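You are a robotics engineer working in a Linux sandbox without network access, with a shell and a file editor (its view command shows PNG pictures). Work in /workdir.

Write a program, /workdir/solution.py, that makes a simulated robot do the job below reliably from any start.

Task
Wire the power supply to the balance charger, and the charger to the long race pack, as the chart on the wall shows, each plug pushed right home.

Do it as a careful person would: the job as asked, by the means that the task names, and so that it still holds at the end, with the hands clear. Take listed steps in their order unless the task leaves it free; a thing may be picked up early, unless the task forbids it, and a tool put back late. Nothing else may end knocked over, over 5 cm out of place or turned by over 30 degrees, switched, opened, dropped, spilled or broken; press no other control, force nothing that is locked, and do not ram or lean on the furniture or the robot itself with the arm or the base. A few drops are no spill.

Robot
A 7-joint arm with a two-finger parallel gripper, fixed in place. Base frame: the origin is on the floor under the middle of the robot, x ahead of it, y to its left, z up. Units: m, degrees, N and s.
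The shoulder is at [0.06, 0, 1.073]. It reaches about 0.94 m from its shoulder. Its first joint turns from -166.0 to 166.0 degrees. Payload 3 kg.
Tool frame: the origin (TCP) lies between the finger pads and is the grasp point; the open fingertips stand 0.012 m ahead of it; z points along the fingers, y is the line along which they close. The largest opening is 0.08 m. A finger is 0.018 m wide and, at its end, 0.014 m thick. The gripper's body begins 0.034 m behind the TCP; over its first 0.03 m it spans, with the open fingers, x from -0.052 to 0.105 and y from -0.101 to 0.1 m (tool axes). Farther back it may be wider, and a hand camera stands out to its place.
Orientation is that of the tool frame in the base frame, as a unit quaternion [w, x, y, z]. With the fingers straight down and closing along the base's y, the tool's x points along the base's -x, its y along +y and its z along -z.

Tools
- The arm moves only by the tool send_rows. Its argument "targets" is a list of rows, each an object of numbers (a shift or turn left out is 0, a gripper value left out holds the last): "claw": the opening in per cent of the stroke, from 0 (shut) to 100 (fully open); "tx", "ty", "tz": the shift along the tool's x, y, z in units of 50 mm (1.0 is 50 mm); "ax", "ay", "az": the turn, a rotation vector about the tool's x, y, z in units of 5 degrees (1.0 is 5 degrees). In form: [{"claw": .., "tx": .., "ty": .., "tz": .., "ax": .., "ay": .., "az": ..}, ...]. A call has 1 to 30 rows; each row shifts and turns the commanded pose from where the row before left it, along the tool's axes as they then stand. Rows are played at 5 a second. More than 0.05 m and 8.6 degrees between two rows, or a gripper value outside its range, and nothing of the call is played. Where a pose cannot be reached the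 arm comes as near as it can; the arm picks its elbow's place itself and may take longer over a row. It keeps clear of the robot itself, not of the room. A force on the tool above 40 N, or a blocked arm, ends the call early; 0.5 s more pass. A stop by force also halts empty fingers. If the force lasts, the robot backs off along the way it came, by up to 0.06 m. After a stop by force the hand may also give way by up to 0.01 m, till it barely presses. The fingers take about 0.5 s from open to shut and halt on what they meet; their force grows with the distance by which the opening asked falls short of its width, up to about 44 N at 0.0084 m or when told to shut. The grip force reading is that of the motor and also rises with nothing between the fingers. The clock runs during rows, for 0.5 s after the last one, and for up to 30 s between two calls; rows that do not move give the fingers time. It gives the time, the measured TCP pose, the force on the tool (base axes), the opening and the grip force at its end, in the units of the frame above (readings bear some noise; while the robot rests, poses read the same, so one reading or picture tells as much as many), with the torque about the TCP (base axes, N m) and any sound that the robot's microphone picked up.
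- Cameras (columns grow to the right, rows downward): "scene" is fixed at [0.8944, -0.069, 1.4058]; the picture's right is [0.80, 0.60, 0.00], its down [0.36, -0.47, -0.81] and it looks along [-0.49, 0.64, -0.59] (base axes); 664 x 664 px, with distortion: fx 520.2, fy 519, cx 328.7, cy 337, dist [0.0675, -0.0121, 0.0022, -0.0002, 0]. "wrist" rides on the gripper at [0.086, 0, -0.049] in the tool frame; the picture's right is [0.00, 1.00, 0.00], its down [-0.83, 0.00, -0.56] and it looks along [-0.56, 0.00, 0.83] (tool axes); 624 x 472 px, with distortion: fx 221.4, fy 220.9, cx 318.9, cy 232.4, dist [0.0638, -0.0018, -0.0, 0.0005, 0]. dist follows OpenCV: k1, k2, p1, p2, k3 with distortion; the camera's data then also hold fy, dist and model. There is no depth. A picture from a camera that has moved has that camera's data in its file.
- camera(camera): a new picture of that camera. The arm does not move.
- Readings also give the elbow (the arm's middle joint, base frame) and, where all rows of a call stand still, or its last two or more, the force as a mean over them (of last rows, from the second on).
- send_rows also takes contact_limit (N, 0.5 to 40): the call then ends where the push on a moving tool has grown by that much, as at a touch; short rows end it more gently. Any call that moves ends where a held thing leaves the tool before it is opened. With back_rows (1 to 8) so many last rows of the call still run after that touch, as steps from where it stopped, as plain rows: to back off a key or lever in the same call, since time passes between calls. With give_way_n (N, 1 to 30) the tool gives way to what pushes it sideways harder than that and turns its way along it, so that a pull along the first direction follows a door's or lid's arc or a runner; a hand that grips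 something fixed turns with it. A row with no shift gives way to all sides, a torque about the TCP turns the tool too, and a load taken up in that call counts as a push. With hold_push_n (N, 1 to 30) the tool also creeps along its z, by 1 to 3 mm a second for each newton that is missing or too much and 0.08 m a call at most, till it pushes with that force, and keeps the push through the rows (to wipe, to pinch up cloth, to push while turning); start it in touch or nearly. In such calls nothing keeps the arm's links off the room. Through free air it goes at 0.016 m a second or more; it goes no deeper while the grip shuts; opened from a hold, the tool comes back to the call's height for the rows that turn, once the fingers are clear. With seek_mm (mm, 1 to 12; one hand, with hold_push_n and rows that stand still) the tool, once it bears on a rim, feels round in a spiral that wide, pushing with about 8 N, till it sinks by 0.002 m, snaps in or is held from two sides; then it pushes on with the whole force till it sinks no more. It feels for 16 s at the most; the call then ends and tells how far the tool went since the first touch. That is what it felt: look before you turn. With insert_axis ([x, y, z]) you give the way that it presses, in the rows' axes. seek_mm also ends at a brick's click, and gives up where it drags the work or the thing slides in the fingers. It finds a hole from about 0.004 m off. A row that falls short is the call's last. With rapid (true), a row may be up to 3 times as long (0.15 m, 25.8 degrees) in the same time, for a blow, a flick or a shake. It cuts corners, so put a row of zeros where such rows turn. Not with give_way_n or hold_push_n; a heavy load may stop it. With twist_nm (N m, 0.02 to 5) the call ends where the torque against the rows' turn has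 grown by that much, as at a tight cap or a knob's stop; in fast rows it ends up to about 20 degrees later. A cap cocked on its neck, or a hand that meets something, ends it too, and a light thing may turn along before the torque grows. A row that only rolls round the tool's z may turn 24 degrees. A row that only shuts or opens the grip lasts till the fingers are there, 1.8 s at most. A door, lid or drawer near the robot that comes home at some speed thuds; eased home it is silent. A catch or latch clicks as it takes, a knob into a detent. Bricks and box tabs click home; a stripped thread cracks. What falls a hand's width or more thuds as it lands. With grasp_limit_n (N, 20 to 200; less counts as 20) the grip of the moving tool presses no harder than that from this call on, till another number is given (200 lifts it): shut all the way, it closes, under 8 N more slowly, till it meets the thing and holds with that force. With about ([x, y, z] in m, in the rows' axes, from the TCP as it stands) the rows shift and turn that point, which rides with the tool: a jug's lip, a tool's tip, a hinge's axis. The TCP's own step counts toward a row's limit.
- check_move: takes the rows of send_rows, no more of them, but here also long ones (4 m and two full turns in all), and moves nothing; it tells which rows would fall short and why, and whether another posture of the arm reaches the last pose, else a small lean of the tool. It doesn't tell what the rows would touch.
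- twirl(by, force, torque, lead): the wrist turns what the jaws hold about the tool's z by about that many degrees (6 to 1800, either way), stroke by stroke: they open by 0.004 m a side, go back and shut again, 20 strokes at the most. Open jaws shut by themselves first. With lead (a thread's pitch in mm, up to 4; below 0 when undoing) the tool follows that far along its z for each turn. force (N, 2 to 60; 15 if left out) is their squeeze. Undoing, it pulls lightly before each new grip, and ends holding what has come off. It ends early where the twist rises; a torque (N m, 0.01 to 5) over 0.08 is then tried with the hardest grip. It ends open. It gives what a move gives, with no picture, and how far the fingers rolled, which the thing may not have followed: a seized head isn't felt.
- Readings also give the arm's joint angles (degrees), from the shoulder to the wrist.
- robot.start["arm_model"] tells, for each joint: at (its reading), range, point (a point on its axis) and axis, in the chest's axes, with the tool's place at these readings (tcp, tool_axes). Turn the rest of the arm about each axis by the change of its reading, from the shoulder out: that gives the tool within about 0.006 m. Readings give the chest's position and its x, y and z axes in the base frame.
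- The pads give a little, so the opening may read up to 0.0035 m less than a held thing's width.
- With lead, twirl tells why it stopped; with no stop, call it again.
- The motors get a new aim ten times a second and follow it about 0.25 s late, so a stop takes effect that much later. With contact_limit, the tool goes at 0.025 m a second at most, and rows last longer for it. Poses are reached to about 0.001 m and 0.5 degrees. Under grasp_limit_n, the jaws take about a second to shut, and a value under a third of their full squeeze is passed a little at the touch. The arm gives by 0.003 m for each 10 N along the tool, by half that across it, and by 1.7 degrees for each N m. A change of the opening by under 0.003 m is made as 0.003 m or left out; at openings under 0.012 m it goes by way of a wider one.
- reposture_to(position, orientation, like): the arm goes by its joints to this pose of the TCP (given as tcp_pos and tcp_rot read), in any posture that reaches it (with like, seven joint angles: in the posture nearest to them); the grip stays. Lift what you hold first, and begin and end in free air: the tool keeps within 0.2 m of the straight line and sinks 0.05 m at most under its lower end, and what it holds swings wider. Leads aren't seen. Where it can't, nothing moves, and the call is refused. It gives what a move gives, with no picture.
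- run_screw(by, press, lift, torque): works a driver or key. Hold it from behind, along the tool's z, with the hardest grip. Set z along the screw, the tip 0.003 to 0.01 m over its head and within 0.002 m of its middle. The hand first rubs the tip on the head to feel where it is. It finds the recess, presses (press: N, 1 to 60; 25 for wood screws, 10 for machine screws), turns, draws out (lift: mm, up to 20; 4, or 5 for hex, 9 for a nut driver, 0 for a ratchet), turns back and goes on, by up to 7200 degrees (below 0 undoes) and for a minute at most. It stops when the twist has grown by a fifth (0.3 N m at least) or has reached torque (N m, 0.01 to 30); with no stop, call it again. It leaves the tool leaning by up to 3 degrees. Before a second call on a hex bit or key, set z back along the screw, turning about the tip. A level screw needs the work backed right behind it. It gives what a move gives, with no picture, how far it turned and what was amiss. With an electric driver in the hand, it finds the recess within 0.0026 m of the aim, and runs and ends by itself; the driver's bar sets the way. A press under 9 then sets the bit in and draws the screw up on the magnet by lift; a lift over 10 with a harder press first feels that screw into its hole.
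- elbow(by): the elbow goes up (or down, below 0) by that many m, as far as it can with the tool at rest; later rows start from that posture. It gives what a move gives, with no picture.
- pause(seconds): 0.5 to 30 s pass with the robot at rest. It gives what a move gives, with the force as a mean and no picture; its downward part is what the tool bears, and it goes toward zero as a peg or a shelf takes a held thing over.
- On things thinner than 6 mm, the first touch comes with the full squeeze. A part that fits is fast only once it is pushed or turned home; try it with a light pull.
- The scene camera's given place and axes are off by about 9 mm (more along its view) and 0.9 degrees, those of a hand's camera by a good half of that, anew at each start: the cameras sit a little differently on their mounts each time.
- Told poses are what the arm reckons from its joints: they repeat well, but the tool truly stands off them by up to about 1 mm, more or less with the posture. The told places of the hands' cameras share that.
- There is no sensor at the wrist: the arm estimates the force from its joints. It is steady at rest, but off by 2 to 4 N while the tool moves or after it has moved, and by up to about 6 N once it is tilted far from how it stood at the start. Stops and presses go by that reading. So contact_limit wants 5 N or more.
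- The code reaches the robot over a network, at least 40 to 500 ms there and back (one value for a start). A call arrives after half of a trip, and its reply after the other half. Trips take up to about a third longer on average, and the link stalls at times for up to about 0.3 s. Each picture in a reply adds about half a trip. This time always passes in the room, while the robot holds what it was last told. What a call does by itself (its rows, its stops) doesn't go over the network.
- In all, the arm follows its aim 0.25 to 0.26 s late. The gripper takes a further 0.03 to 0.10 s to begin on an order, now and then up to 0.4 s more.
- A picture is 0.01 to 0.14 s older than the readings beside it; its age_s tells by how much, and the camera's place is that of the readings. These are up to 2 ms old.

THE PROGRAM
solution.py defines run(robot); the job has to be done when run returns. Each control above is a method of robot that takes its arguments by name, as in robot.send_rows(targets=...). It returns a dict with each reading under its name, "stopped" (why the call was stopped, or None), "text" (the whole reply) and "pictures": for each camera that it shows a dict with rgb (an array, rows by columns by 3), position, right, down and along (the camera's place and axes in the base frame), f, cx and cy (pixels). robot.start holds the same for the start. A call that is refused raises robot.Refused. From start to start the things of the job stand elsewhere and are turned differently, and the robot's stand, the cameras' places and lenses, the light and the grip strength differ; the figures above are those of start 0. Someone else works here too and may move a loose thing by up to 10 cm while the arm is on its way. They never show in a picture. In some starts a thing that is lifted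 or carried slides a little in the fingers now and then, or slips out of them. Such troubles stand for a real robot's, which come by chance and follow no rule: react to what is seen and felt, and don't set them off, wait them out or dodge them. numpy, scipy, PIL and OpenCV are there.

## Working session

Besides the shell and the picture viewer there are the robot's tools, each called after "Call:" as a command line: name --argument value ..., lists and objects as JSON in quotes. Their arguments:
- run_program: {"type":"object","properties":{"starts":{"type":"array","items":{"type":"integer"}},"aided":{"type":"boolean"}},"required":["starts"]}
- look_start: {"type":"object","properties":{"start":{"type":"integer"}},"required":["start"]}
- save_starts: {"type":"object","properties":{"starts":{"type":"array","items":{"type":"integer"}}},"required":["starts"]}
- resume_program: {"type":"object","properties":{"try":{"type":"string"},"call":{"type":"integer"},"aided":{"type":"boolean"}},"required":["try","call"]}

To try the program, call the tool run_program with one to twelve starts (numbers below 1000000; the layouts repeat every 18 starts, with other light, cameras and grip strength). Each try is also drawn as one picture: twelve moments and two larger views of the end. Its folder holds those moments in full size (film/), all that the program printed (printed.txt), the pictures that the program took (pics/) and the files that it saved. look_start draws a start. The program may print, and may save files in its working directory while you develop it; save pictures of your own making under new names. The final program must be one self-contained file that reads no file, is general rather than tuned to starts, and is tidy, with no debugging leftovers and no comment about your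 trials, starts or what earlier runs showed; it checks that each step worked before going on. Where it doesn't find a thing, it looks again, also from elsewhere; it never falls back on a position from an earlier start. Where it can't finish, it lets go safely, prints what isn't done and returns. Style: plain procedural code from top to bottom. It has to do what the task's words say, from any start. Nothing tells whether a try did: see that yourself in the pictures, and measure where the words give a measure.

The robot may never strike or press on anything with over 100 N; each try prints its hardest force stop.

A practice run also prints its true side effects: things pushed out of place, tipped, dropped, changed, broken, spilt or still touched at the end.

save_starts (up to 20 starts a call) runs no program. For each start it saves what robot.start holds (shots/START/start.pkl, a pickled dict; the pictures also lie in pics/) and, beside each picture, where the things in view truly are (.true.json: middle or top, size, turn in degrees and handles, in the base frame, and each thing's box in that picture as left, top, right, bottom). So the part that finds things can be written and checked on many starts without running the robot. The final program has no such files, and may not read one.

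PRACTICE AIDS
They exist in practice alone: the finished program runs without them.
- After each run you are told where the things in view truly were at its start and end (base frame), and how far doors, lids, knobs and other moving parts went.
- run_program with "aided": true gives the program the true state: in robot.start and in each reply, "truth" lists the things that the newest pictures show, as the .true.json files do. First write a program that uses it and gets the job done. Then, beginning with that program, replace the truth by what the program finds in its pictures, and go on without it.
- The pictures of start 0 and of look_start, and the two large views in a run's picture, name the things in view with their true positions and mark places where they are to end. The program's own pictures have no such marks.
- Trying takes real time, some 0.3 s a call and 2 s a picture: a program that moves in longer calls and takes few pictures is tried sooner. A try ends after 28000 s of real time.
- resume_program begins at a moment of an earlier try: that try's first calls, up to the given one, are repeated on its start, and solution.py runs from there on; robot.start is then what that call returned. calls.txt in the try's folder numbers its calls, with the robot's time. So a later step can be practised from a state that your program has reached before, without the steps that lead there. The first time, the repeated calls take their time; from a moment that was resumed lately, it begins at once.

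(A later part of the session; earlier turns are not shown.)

Call:
run_program --starts '[1033,313,331,311,329,320,312,349,338,330]'

```text
start 1033: the program ran to its end; ended at 905 s after 445 calls; force stops 1, the hardest at 40 N; side effects: none; picture: runs/039_start1033/film.png
truly, at the start (base frame, m): red charging lead middle [0.126, 0.64, 0.753]; red lead plug middle [0.151, 0.752, 0.755], turned -34.0 degrees; red lead plug middle [0.22, 0.704, 0.755], turned -34.0 degrees; black charging lead middle [0.219, 0.514, 0.753]; black lead plug middle [0.274, 0.614, 0.755], turned -50.0 degrees; black lead plug middle [0.327, 0.549, 0.755], turned -50.0 degrees; red charging lead middle [0.357, 0.381, 0.753]; red lead plug middle [0.388, 0.491, 0.755], turned -37.0 degrees; red lead plug middle [0.455, 0.44, 0.755], turned -37.0 degrees; white charging lead middle [0.549, 0.295, 0.753]; white lead plug middle [0.561, 0.399, 0.755], turned -30.0 degrees; white lead plug middle [0.634, 0.357, 0.755], turned -30.0 degrees; black charging lead middle [0.398, 0.26, 0.752]; black lead plug middle [0.481, 0.338, 0.755], turned -69.0 degrees; black lead plug middle [0.512, 0.259, 0.755], turned -69.0 degrees
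truly, at the end (base frame, m): red charging lead middle [0.288, 0.61, 0.773]; red lead plug middle [0.303, 0.734, 0.792], turned -45.0 degrees; red lead plug middle [0.411, 0.626, 0.792], turned -45.0 degrees; black charging lead middle [0.315, 0.583, 0.771]; black lead plug middle [0.331, 0.706, 0.792], turned -45.0 degrees; black lead plug middle [0.438, 0.599, 0.792], turned -45.0 degrees; red charging lead middle [0.488, 0.418, 0.771]; red lead plug middle [0.486, 0.551, 0.792], turned -45.0 degrees; red lead plug middle [0.621, 0.416, 0.792], turned -45.0 degrees; white charging lead middle [0.529, 0.374, 0.777]; white lead plug middle [0.537, 0.495, 0.792], turned -45.0 degrees; white lead plug middle [0.651, 0.382, 0.792], turned -45.0 degrees; black charging lead middle [0.541, 0.381, 0.778]; black lead plug middle [0.513, 0.524, 0.792], turned -45.0 degrees; black lead plug middle [0.685, 0.352, 0.792], turned -45.0 degrees
All five leads are plugged in as the chart shows.

start 313: the program ran to its end; ended at 831 s after 439 calls; force stops 0; side effects: none; picture: runs/039_start313/film.png
truly, at the start (base frame, m): red charging lead middle [0.126, 0.64, 0.753]; red lead plug middle [0.151, 0.752, 0.755], turned -34.0 degrees; red lead plug middle [0.22, 0.704, 0.755], turned -34.0 degrees; black charging lead middle [0.219, 0.514, 0.753]; black lead plug middle [0.273, 0.614, 0.755], turned -50.0 degrees; black lead plug middle [0.327, 0.549, 0.755], turned -50.0 degrees; red charging lead middle [0.357, 0.381, 0.753]; red lead plug middle [0.388, 0.491, 0.755], turned -37.0 degrees; red lead plug middle [0.455, 0.44, 0.755], turned -37.0 degrees; white charging lead middle [0.549, 0.295, 0.753]; white lead plug middle [0.561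, 0.399, 0.755], turned -30.0 degrees; white lead plug middle [0.634, 0.357, 0.755], turned -30.0 degrees; black charging lead middle [0.398, 0.26, 0.752]; black lead plug middle [0.481, 0.338, 0.755], turned -69.0 degrees; black lead plug middle [0.512, 0.259, 0.755], turned -69.0 degrees
truly, at the end (base frame, m): red charging lead middle [0.288, 0.61, 0.773]; red lead plug middle [0.303, 0.734, 0.792], turned -45.0 degrees; red lead plug middle [0.411, 0.626, 0.792], turned -45.0 degrees; black charging lead middle [0.315, 0.583, 0.772]; black lead plug middle [0.331, 0.706, 0.792], turned -45.0 degrees; black lead plug middle [0.438, 0.599, 0.792], turned -45.0 degrees; red charging lead middle [0.488, 0.419, 0.771]; red lead plug middle [0.486, 0.551, 0.792], turned -45.0 degrees; red lead plug middle [0.621, 0.416, 0.792], turned -45.0 degrees; white charging lead middle [0.528, 0.375, 0.776]; white lead plug middle [0.538, 0.495, 0.792], turned -45.0 degrees; white lead plug middle [0.65, 0.382, 0.792], turned -47.0 degrees; black charging lead middle [0.542, 0.381, 0.777]; black lead plug middle [0.513, 0.524, 0.792], turned -45.0 degrees; black lead plug middle [0.685, 0.352, 0.792], turned -45.0 degrees
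All five leads are plugged in as the chart shows.

start 331: the program ran to its end; ended at 1035 s after 500 calls; force stops 0; side effects: none; picture: runs/039_start331/film.png
truly, at the start (base frame, m): red charging lead middle [0.126, 0.64, 0.753]; red lead plug middle [0.151, 0.752, 0.755], turned -34.0 degrees; red lead plug middle [0.22, 0.704, 0.755], turned -34.0 degrees; black charging lead middle [0.219, 0.514, 0.753]; black lead plug middle [0.273, 0.614, 0.755], turned -50.0 degrees; black lead plug middle [0.327, 0.549, 0.755], turned -50.0 degrees; red charging lead middle [0.357, 0.381, 0.753]; red lead plug middle [0.388, 0.491, 0.755], turned -37.0 degrees; red lead plug middle [0.455, 0.44, 0.755], turned -37.0 degrees; white charging lead middle [0.549, 0.295, 0.753]; white lead plug middle [0.561, 0.399, 0.755], turned -30.0 degrees; white lead plug middle [0.634, 0.357, 0.755], turned -30.0 degrees; black charging lead middle [0.398, 0.26, 0.752]; black lead plug middle [0.481, 0.338, 0.755], turned -69.0 degrees; black lead plug middle [0.512, 0.259, 0.755], turned -69.0 degrees
truly, at the end (base frame, m): red charging lead middle [0.287, 0.61, 0.774]; red lead plug middle [0.303, 0.734, 0.792], turned -45.0 degrees; red lead plug middle [0.411, 0.626, 0.792], turned -45.0 degrees; black charging lead middle [0.314, 0.584, 0.771]; black lead plug middle [0.331, 0.706, 0.792], turned -45.0 degrees; black lead plug middle [0.438, 0.599, 0.792], turned -45.0 degrees; red charging lead middle [0.488, 0.419, 0.771]; red lead plug middle [0.486, 0.551, 0.792], turned -45.0 degrees; red lead plug middle [0.621, 0.416, 0.792], turned -45.0 degrees; white charging lead middle [0.525, 0.378, 0.776]; white lead plug middle [0.538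, 0.495, 0.792], turned -45.0 degrees; white lead plug middle [0.651, 0.382, 0.792], turned -45.0 degrees; black charging lead middle [0.541, 0.381, 0.777]; black lead plug middle [0.513, 0.524, 0.792], turned -45.0 degrees; black lead plug middle [0.685, 0.352, 0.792], turned -45.0 degrees
All five leads are plugged in as the chart shows.

start 311: the program ran to its end; ended at 1288 s after 545 calls; force stops 0; side effects: none; picture: runs/039_start311/film.png
truly, at the start (base frame, m): red charging lead middle [0.047, 0.565, 0.752]; red lead plug middle [0.102, 0.665, 0.755], turned -51.0 degrees; red lead plug middle [0.155, 0.6, 0.755], turned -51.0 degrees; black charging lead middle [0.156, 0.478, 0.752]; black lead plug middle [0.236, 0.559, 0.755], turned -66.0 degrees; black lead plug middle [0.27, 0.482, 0.755], turned -66.0 degrees; red charging lead middle [0.307, 0.386, 0.753]; red lead plug middle [0.38, 0.474, 0.755], turned -62.0 degrees; red lead plug middle [0.42, 0.4, 0.755], turned -62.0 degrees; white charging lead middle [0.425, 0.278, 0.755]; white lead plug middle [0.483, 0.361, 0.755], turned -48.0 degrees; white lead plug middle [0.539, 0.298, 0.755], turned -48.0 degrees; black charging lead middle [0.415, 0.169, 0.752]; black lead plug middle [0.41, 0.283, 0.755], turned -19.0 degrees; black lead plug middle [0.49, 0.255, 0.755], turned -19.0 degrees
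truly, at the end (base frame, m): red charging lead middle [0.252, 0.575, 0.773]; red lead plug middle [0.268, 0.699, 0.792], turned -45.0 degrees; red lead plug middle [0.376, 0.591, 0.792], turned -45.0 degrees; black charging lead middle [0.28, 0.547, 0.772]; black lead plug middle [0.296, 0.671, 0.792], turned -45.0 degrees; black lead plug middle [0.403, 0.564, 0.792], turned -45.0 degrees; red charging lead middle [0.452, 0.382, 0.774]; red lead plug middle [0.451, 0.516, 0.792], turned -45.0 degrees; red lead plug middle [0.586, 0.381, 0.792], turned -45.0 degrees; white charging lead middle [0.487, 0.346, 0.773]; white lead plug middle [0.502, 0.46, 0.792], turned -44.0 degrees; white lead plug middle [0.615, 0.347, 0.792], turned -45.0 degrees; black charging lead middle [0.505, 0.345, 0.782]; black lead plug middle [0.478, 0.489, 0.792], turned -45.0 degrees; black lead plug middle [0.649, 0.317, 0.792], turned -45.0 degrees
All five leads are plugged in as the chart shows.

start 329: the program ran to its end; ended at 902 s after 466 calls; force stops 0; side effects: none; picture: runs/039_start329/film.png
truly, at the start (base frame, m): red charging lead middle [0.047, 0.565, 0.752]; red lead plug middle [0.102, 0.665, 0.755], turned -51.0 degrees; red lead plug middle [0.155, 0.6, 0.755], turned -51.0 degrees; black charging lead middle [0.156, 0.478, 0.752]; black lead plug middle [0.236, 0.559, 0.755], turned -66.0 degrees; black lead plug middle [0.27, 0.482, 0.755], turned -66.0 degrees; red charging lead middle [0.307, 0.386, 0.753]; red lead plug middle [0.38, 0.474, 0.755], turned -62.0 degrees; red lead plug middle [0.42, 0.4, 0.755], turned -62.0 degrees; white charging lead middle [0.425, 0.278, 0.755]; white lead plug middle [0.483, 0.361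, 0.755], turned -48.0 degrees; white lead plug middle [0.539, 0.298, 0.755], turned -48.0 degrees; black charging lead middle [0.415, 0.169, 0.752]; black lead plug middle [0.41, 0.283, 0.755], turned -19.0 degrees; black lead plug middle [0.49, 0.255, 0.755], turned -19.0 degrees; teal club t-shirt middle [0.782, 0.014, 0.798], its own corners (two of the hem, then the upper outer ends) [[0.854, -0.047, 0.757], [0.761, 0.008, 0.756], [0.93, 0.048, 0.766], [0.788, -0.078, 0.755]], the middle of its top edge [0.726, 0.115, 0.758], 12% lying open
truly, at the end (base frame, m): red charging lead middle [0.251, 0.576, 0.774]; red lead plug middle [0.268, 0.699, 0.792], turned -45.0 degrees; red lead plug middle [0.376, 0.591, 0.792], turned -45.0 degrees; black charging lead middle [0.28, 0.548, 0.772]; black lead plug middle [0.296, 0.671, 0.792], turned -45.0 degrees; black lead plug middle [0.403, 0.564, 0.792], turned -45.0 degrees; red charging lead middle [0.452, 0.382, 0.774]; red lead plug middle [0.451, 0.516, 0.792], turned -45.0 degrees; red lead plug middle [0.586, 0.381, 0.792], turned -45.0 degrees; white charging lead middle [0.487, 0.345, 0.773]; white lead plug middle [0.502, 0.46, 0.792], turned -45.0 degrees; white lead plug middle [0.616, 0.347, 0.792], turned -45.0 degrees; black charging lead middle [0.506, 0.344, 0.782]; black lead plug middle [0.478, 0.489, 0.792], turned -45.0 degrees; black lead plug middle [0.649, 0.317, 0.792], turned -45.0 degrees
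All five leads are plugged in as the chart shows.

start 320: the program ran to its end; ended at 806 s after 439 calls; force stops 0; side effects: none; picture: runs/039_start320/film.png
truly, at the start (base frame, m): red charging lead middle [0.026, 0.557, 0.752]; red lead plug middle [0.027, 0.671, 0.755], turned -23.0 degrees; red lead plug middle [0.105, 0.639, 0.755], turned -23.0 degrees; black charging lead middle [0.14, 0.598, 0.752]; black lead plug middle [0.177, 0.709, 0.755], turned -44.0 degrees; black lead plug middle [0.238, 0.65, 0.755], turned -44.0 degrees; red charging lead middle [0.28, 0.475, 0.753]; red lead plug middle [0.282, 0.589, 0.755], turned -23.0 degrees; red lead plug middle [0.36, 0.556, 0.755], turned -23.0 degrees; white charging lead middle [0.427, 0.34, 0.753]; white lead plug middle [0.455, 0.446, 0.755], turned -40.0 degrees; white lead plug middle [0.519, 0.392, 0.755], turned -40.0 degrees; black charging lead middle [0.277, 0.328, 0.752]; black lead plug middle [0.377, 0.382, 0.755], turned -84.0 degrees; black lead plug middle [0.386, 0.298, 0.755], turned -84.0 degrees
truly, at the end (base frame, m): red charging lead middle [0.18, 0.646, 0.774]; red lead plug middle [0.197, 0.77, 0.792], turned -45.0 degrees; red lead plug middle [0.305, 0.662, 0.792], turned -45.0 degrees; black charging lead middle [0.212, 0.615, 0.772]; black lead plug middle [0.225, 0.741, 0.792], turned -45.0 degrees; black lead plug middle [0.332, 0.635, 0.792], turned -45.0 degrees; red charging lead middle [0.381, 0.454, 0.773]; red lead plug middle [0.38, 0.587, 0.792], turned -45.0 degrees; red lead plug middle [0.515, 0.451, 0.792], turned -45.0 degrees; white charging lead middle [0.426, 0.408, 0.77]; white lead plug middle [0.432, 0.531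, 0.792], turned -45.0 degrees; white lead plug middle [0.545, 0.418, 0.792], turned -45.0 degrees; black charging lead middle [0.435, 0.416, 0.779]; black lead plug middle [0.407, 0.56, 0.792], turned -45.0 degrees; black lead plug middle [0.579, 0.388, 0.792], turned -45.0 degrees
All five leads are plugged in as the chart shows.

start 312: the program ran to its end; ended at 1260 s after 602 calls; force stops 0; side effects: none; picture: runs/039_start312/film.png
truly, at the start (base frame, m): red charging lead middle [0.014, 0.643, 0.753]; red lead plug middle [0.089, 0.729, 0.755], turned -63.0 degrees; red lead plug middle [0.127, 0.655, 0.755], turned -63.0 degrees; black charging lead middle [0.208, 0.563, 0.753]; black lead plug middle [0.253, 0.668, 0.755], turned -45.0 degrees; black lead plug middle [0.313, 0.608, 0.755], turned -45.0 degrees; red charging lead middle [0.236, 0.473, 0.753]; red lead plug middle [0.247, 0.577, 0.755], turned -18.0 degrees; red lead plug middle [0.327, 0.551, 0.755], turned -18.0 degrees; white charging lead middle [0.248, 0.377, 0.752]; white lead plug middle [0.31, 0.469, 0.755], turned -56.0 degrees; white lead plug middle [0.357, 0.399, 0.755], turned -56.0 degrees; black charging lead middle [0.4, 0.274, 0.753]; black lead plug middle [0.45, 0.377, 0.755], turned -47.0 degrees; black lead plug middle [0.507, 0.315, 0.755], turned -47.0 degrees
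truly, at the end (base frame, m): red charging lead middle [0.146, 0.682, 0.772]; red lead plug middle [0.161, 0.805, 0.792], turned -45.0 degrees; red lead plug middle [0.27, 0.697, 0.792], turned -45.0 degrees; black charging lead middle [0.171, 0.655, 0.773]; black lead plug middle [0.19, 0.777, 0.792], turned -45.0 degrees; black lead plug middle [0.297, 0.67, 0.792], turned -45.0 degrees; red charging lead middle [0.34, 0.496, 0.776]; red lead plug middle [0.345, 0.622, 0.792], turned -45.0 degrees; red lead plug middle [0.48, 0.487, 0.792], turned -45.0 degrees; white charging lead middle [0.386, 0.442, 0.772]; white lead plug middle [0.396, 0.566, 0.792], turned -45.0 degrees; white lead plug middle [0.509, 0.453, 0.792], turned -45.0 degrees; black charging lead middle [0.401, 0.451, 0.777]; black lead plug middle [0.372, 0.595, 0.792], turned -45.0 degrees; black lead plug middle [0.543, 0.423, 0.792], turned -45.0 degrees
All five leads are plugged in as the chart shows.

start 349: the program ran to its end; ended at 941 s after 493 calls; force stops 0; side effects: none; picture: runs/039_start349/film.png
truly, at the start (base frame, m): red charging lead middle [0.126, 0.64, 0.753]; red lead plug middle [0.151, 0.752, 0.755], turned -34.0 degrees; red lead plug middle [0.22, 0.704, 0.755], turned -34.0 degrees; black charging lead middle [0.219, 0.514, 0.753]; black lead plug middle [0.274, 0.614, 0.755], turned -50.0 degrees; black lead plug middle [0.327, 0.549, 0.755], turned -50.0 degrees; red charging lead middle [0.357, 0.381, 0.753]; red lead plug middle [0.388, 0.491, 0.755], turned -37.0 degrees; red lead plug middle [0.455, 0.44, 0.755], turned -37.0 degrees; white charging lead middle [0.549, 0.295, 0.753]; white lead plug middle [0.561,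 0.399, 0.755], turned -30.0 degrees; white lead plug middle [0.634, 0.357, 0.755], turned -30.0 degrees; black charging lead middle [0.398, 0.26, 0.752]; black lead plug middle [0.481, 0.338, 0.755], turned -69.0 degrees; black lead plug middle [0.512, 0.259, 0.755], turned -69.0 degrees; teal club t-shirt middle [0.817, 0.049, 0.798], its own corners (two of the hem, then the upper outer ends) [[0.889, -0.012, 0.757], [0.796, 0.043, 0.756], [0.965, 0.084, 0.766], [0.824, -0.042, 0.755]], the middle of its top edge [0.762, 0.15, 0.758], 12% lying open
truly, at the end (base frame, m): red charging lead middle [0.287, 0.611, 0.773]; red lead plug middle [0.303, 0.734, 0.792], turned -45.0 degrees; red lead plug middle [0.411, 0.626, 0.792], turned -45.0 degrees; black charging lead middle [0.315, 0.583, 0.772]; black lead plug middle [0.331, 0.706, 0.792], turned -45.0 degrees; black lead plug middle [0.438, 0.599, 0.792], turned -45.0 degrees; red charging lead middle [0.488, 0.419, 0.771]; red lead plug middle [0.486, 0.551, 0.792], turned -45.0 degrees; red lead plug middle [0.621, 0.416, 0.792], turned -45.0 degrees; white charging lead middle [0.53, 0.373, 0.776]; white lead plug middle [0.538, 0.495, 0.792], turned -45.0 degrees; white lead plug middle [0.651, 0.382, 0.792], turned -45.0 degrees; black charging lead middle [0.541, 0.381, 0.778]; black lead plug middle [0.513, 0.524, 0.792], turned -45.0 degrees; black lead plug middle [0.685, 0.352, 0.792], turned -45.0 degrees
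All five leads are plugged in as the chart shows.

start 338: the program ran to its end; ended at 1170 s after 493 calls; force stops 0; side effects: none; picture: runs/039_start338/film.png
truly, at the start (base frame, m): red charging lead middle [0.026, 0.557, 0.752]; red lead plug middle [0.027, 0.671, 0.755], turned -23.0 degrees; red lead plug middle [0.105, 0.639, 0.755], turned -23.0 degrees; black charging lead middle [0.14, 0.598, 0.752]; black lead plug middle [0.177, 0.709, 0.755], turned -44.0 degrees; black lead plug middle [0.238, 0.65, 0.755], turned -44.0 degrees; red charging lead middle [0.279, 0.475, 0.753]; red lead plug middle [0.282, 0.589, 0.755], turned -23.0 degrees; red lead plug middle [0.36, 0.556, 0.755], turned -23.0 degrees; white charging lead middle [0.427, 0.34, 0.753]; white lead plug middle [0.455, 0.446, 0.755], turned -40.0 degrees; white lead plug middle [0.519, 0.392, 0.755], turned -40.0 degrees; black charging lead middle [0.277, 0.328, 0.752]; black lead plug middle [0.377, 0.382, 0.755], turned -84.0 degrees; black lead plug middle [0.386, 0.298, 0.755], turned -84.0 degrees; teal club t-shirt middle [0.711, 0.084, 0.798], its own corners (two of the hem, then the upper outer ends) [[0.783, 0.024, 0.757], [0.69, 0.078, 0.756], [0.859, 0.119, 0.766], [0.718, -0.007, 0.755]], the middle of its top edge [0.656, 0.186, 0.758], 12% lying open
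truly, at the end (base frame, m): red charging lead middle [0.181, 0.646, 0.773]; red lead plug middle [0.197, 0.77, 0.792], turned -45.0 degrees; red lead plug middle [0.305, 0.661, 0.792], turned -45.0 degrees; black charging lead middle [0.212, 0.615, 0.771]; black lead plug middle [0.225, 0.741, 0.792], turned -45.0 degrees; black lead plug middle [0.332, 0.634, 0.792], turned -45.0 degrees; red charging lead middle [0.381, 0.453, 0.774]; red lead plug middle [0.38, 0.586, 0.792], turned -45.0 degrees; red lead plug middle [0.515, 0.451, 0.792], turned -45.0 degrees; white charging lead middle [0.425, 0.408, 0.769]; white lead plug middle [0.432, 0.531, 0.792], turned -45.0 degrees; white lead plug middle [0.545, 0.418, 0.792], turned -45.0 degrees; black charging lead middle [0.434, 0.416, 0.779]; black lead plug middle [0.407, 0.56, 0.792], turned -45.0 degrees; black lead plug middle [0.579, 0.388, 0.792], turned -45.0 degrees
All five leads are plugged in as the chart shows.

start 330: the program ran to its end; ended at 1243 s after 601 calls; force stops 0; side effects: none; picture: runs/039_start330/film.png
truly, at the start (base frame, m): red charging lead middle [0.014, 0.643, 0.753]; red lead plug middle [0.089, 0.729, 0.755], turned -63.0 degrees; red lead plug middle [0.127, 0.655, 0.755], turned -63.0 degrees; black charging lead middle [0.208, 0.563, 0.753]; black lead plug middle [0.253, 0.668, 0.755], turned -45.0 degrees; black lead plug middle [0.313, 0.608, 0.755], turned -45.0 degrees; red charging lead middle [0.236, 0.473, 0.753]; red lead plug middle [0.247, 0.577, 0.755], turned -18.0 degrees; red lead plug middle [0.327, 0.551, 0.755], turned -18.0 degrees; white charging lead middle [0.248, 0.377, 0.752]; white lead plug middle [0.31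, 0.469, 0.755], turned -56.0 degrees; white lead plug middle [0.357, 0.399, 0.755], turned -56.0 degrees; black charging lead middle [0.4, 0.274, 0.753]; black lead plug middle [0.45, 0.377, 0.755], turned -47.0 degrees; black lead plug middle [0.507, 0.315, 0.755], turned -47.0 degrees; teal club t-shirt middle [0.676, 0.12, 0.798], its own corners (two of the hem, then the upper outer ends) [[0.748, 0.059, 0.757], [0.655, 0.114, 0.756], [0.824, 0.154, 0.766], [0.682, 0.029, 0.755]], the middle of its top edge [0.62, 0.221, 0.758], 12% lying open
truly, at the end (base frame, m): red charging lead middle [0.146, 0.682, 0.772]; red lead plug middle [0.162, 0.805, 0.792], turned -45.0 degrees; red lead plug middle [0.27, 0.697, 0.792], turned -45.0 degrees; black charging lead middle [0.173, 0.653, 0.773]; black lead plug middle [0.19, 0.777, 0.792], turned -45.0 degrees; black lead plug middle [0.297, 0.67, 0.792], turned -45.0 degrees; red charging lead middle [0.34, 0.496, 0.776]; red lead plug middle [0.345, 0.622, 0.792], turned -45.0 degrees; red lead plug middle [0.48, 0.487, 0.792], turned -45.0 degrees; white charging lead middle [0.386, 0.442, 0.772]; white lead plug middle [0.396, 0.566, 0.792], turned -45.0 degrees; white lead plug middle [0.509, 0.453, 0.792], turned -45.0 degrees; black charging lead middle [0.401, 0.452, 0.776]; black lead plug middle [0.372, 0.595, 0.792], turned -45.0 degrees; black lead plug middle [0.543, 0.423, 0.792], turned -45.0 degrees
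All five leads are plugged in as the chart shows.
```

```bash
cd /workdir && for d in runs/039_*; do echo ${d:14} $(grep '^END' $d/dev.txt | cut -d' ' -f4-); done; cp -r src my/src_039; awk 'length>120' my/clean.py; wc -l my/clean.py
```

```text
1033 B1 B1 R0 R0 dw3 R2 - - - R2 tw3 B4 B4 W3 W3
311 B1 B1 R0 R0 dw3 dw3 dr2 UNTWIST tw3 W3 - - - - - - - - LAY W3x W3 R2 R2 B4 B4
312 db1 R0 R0 dr2 db1 db1 db1 B1 dr2 B1 dw3 B4 B4 dw3 UNTWIST W3 W3 R2 R2
313 B1 B1 R0 R0 dw3 R2 R2 dw3 B4 B4 W3 W3
320 dr2 B1 B1 R0 R0 db4 W3 W3 R2 R2 B4 B4
329 B1 B1 R0 R0 dw3 dw3 dw3 W3 W3 R2 R2 B4 B4
330 db1 R0 R0 tr2 db1 db1 tr2 B1 db1 B1 dw3 B4 B4 dw3 W3 W3 R2 R2
331 B1 B1 R0 R0 dw3 R2 R2 db4 dw3 B4 B4 W3 LAY W3x W3
338 dr2 db1 B1 db4 tr2 B1 R0 R0 W3 W3 R2 R2 B4 B4
349 B1 B1 R0 R0 dw3 R2 R2 dw3 db4 B4 B4 dw3 W3 W3
1361 my/clean.py
```

View /workdir/runs/039_start330/film.png

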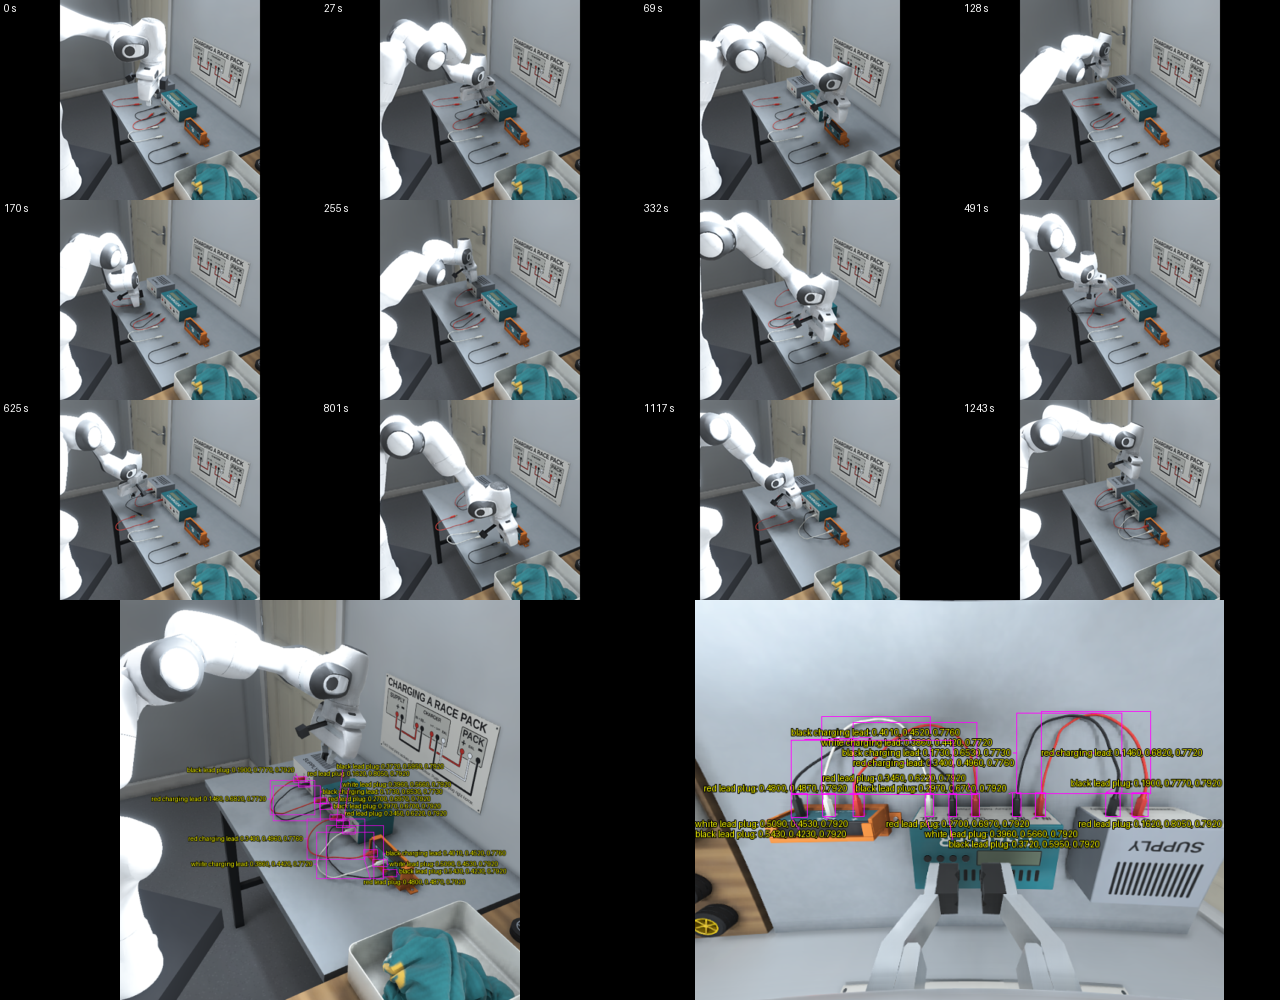

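```bash
cd /workdir && grep -n -B6 -A22 'press False' runs/039_start311/dev.txt | sed -n 1,60p | cut -c1-200; echo ------; grep -n -B10 -A10 'LAY' runs/039_start331/dev.txt | cut -c1-200 | head -40; echo -----; grep -n -B4 -A6 'press False' runs/039_start1033/dev.txt | cut -c1-200 | head -30
```

```text
48-    press True t739 p-18,-342,51 tilt6.6 w10.6 F-3,-1,1 j-46,36 row 3: it sank and bears again, or
49-  W3 ('pack', 'BAL')
50-MAP 10 t769 real56 r0:9 r2:6 b1:12<0 b4:24<3 w3:10 min0.60 
51-  order w3 r2 b4 ready True ['-249,-222,9,101,0 room9 leaves50 skew25']
52-  take True dz-0.1 t797 p-246,-240,14 tilt-4.8 w9.9 F-2,-1,2 j-74,46 
53-  inhand 0.0 7.0 w9.9 
54:    press False t824 p-22,-183,52 tilt5.7 w9.9 F-2,-2,1 j-56,40 row 3: it sank and bears again, or
55:    press False t825 p-22,-182,53 tilt3.3 w9.9 F-28,-3,9 j-54,43 
56:    press False t827 p-22,-182,54 tilt1.5 w9.9 F-28,-3,10 j-52,46 
57:    press False t829 p-21,-182,55 tilt-0.4 w9.9 F-26,-2,8 j-50,48 
58:    press False t848 p-23,-182,54 tilt0.2 w9.9 F-3,-1,1 j-49,46 row 3: it sank and bears again, or
59:    press False t850 p-22,-182,56 tilt-2.3 w9.9 F-29,-2,10 j-47,50 
60:    press False t851 p-22,-182,56 tilt-4.5 w9.9 F-28,-1,9 j-45,53 
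61:    press False t853 p-21,-182,57 tilt-6.6 w9.9 F-28,-2,11 j-44,56 
62-  LAY -78,-202,14
63-  W3x ('charger', 'BAL')
64-MAP 11 t898 real33 r0:8 r2:6 b1:13<0 b4:16<3 w3:10 min0.57 
65-  order w3 r2 b4 ready True ['-59,-194,6,34,0 room11 leaves50 skew-20']
66-  take True dz0.1 t924 p-73,-204,15 tilt7.8 w10.6 F1,-1,2 j-62,28 
67-  inhand 1.5 8.5 w10.6 
68-    press True t941 p-16,-182,52 tilt6.9 w10.6 F-1,1,0 j-53,36 row 3: it sank and bears again, or
69-  W3 ('charger', 'BAL')
70-MAP 12 t971 real29 r0:9 r2:6 b1:13<0 b4:14 w3:11 min0.60 
71-  order r2 b4 ready True ['-200,-141,6,345,0 room35 leaves28 skew-0', '-153,-82,6,344,0 room34 leaves25 skew0']
72-  take True dz-0.1 t994 p-217,-136,14 tilt7.9 w10.6 F0,-2,1 j-78,15 
73-  inhand 0.0 8.0 w10.6 
74-    press True t1019 p-18,-297,52 tilt6.9 w10.6 F-1,-2,3 j-49,35 row 3: it sank and bears again, or
75-  R2 ('pack', '+')
76-MAP 13 t1049 real28 r0:8 r2:7 b1:13<0 b4:16<2 w3:12<2 min0.56 
77-  order r2 b4 ready True ['-150,-75,6,75,0 room28 leaves50 skew0']
78-  take True dz-0.2 t1072 p-155,-92,14 tilt2.1 w11.0 F0,-1,2 j-67,31 
79-  inhand 1.5 6.5 w11.0 
80-    press True t1092 p-18,-106,50 tilt6.1 w10.6 F-2,-2,0 j-51,38 row 3: it sank and bears again, or
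81-  R2 ('charger', 'OUT +')
82-MAP 14 t1123 real33 r0:8 r2:8 b1:13<0 b4:16 w3:13<2 min0.60 
83-  order b4 ready True ['-181,-262,6,38,0 room25 leaves23 skew0', '-156,-349,6,39,0 room34 leaves15 skew0']
------
62-MAP 12 t814 real31 r0:8 r2:8<4 b1:12<0 b4:11 w3:9 min0.60 
63-  order w3 ready True ['-226,-375,6,61,0 room34 leaves2 skew0', '-124,-422,6,47,0 room34 leaves-16 skew0']
64-  take True dz-0.2 t837 p-234,-391,14 tilt4.1 w11.1 F1,-1,-0 j-12,16 
65-  inhand 1.5 8.5 w11.1 
66-    press True t864 p-10,-183,50 tilt2.2 w10.9 F-1,0,-0 j-7,39 row 3: it sank and bears again, or
67-  W3 ('charger', 'BAL')
68-MAP 13 t889 real28 r0:8 r2:9<3<4 b1:12<0 b4:12<3 w3:10 min0.60 
69-  order w3 ready True ['-122,-416,9,287,0 room10 leaves50 skew20']
70-  take True dz0.7 t910 p-128,-399,15 tilt4.7 w11.1 F1,0,0 j-4,19 
71-  inhand 16.5 9.0 w9.9 
72:  LAY -178,-282,14
73-  W3x ('pack', 'BAL')
74-MAP 14 t961 real27 r0:8 r2:9<3<4 b1:12<0 b4:12<3 w3:11 min0.60 
75-  order w3 ready True ['-150,-296,6,327,0 room24 leaves50 skew0']
76-  take True dz0.1 t981 p-164,-287,15 tilt6.8 w10.9 F0,1,1 j-18,11 
77-  inhand 0.0 7.5 w10.0 
78-    press True t1000 p-17,-343,49 tilt6.5 w10.0 F-1,0,-0 j-16,34 row 3: it sank and bears again, or
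79-  W3 ('pack', 'BAL')
80-MAP 15 t1025 real27 r0:8 r2:9<3<4 b1:12<0 b4:12<3 w3:11 min0.60 
81:END 10 real1372 B1 B1 R0 R0 dw3 R2 R2 db4 dw3 B4 B4 W3 LAY W3x W3
-----
36-MAP 7 t481 real46 r0:8 r2:7 b1:12<0 b4:13 w3:8 min0.60 
37-  order r2 w3 b4 ready True ['-92,-184,6,333,0 room9 leaves50 skew5']
38-  take True dz-0.2 t504 p-108,-176,14 tilt7.2 w10.9 F-0,-1,-1 j-15,16 
39-  inhand 1.5 7.0 w10.9 
40:    press False t523 p-25,-298,49 tilt6.2 w10.9 F-0,-1,0 j-13,32 row 3: it sank and bears again, or
41:    press False t524 p-21,-298,49 tilt3.4 w10.9 F-24,-2,8 j-12,36 
42:    press False t526 p-18,-298,49 tilt1.5 w10.9 F-26,-0,6 j-12,40 
43-    press True t527 p-13,-298,49 tilt0.1 w10.9 F-28,-2,6 j-12,43 
44-    stop t531 p-13,-298,51 tilt0.3 w18.2 F-5,-0,0 j-12,43 row 1: the force on the tool chang
45-  R2 ('pack', '+')
46-MAP 8 t557 real59 r0:8 r2:8 b1:13<0 b4:13 w3:8 min0.60 
47-  order w3 b4 ready False ['-136,-306,6,61,0 room31 leaves-12 skew0']
48-  take True dz0.3 t586 p-184,-439,14 tilt7.1 w2.6 F3,-0,3 j-9,12 
```

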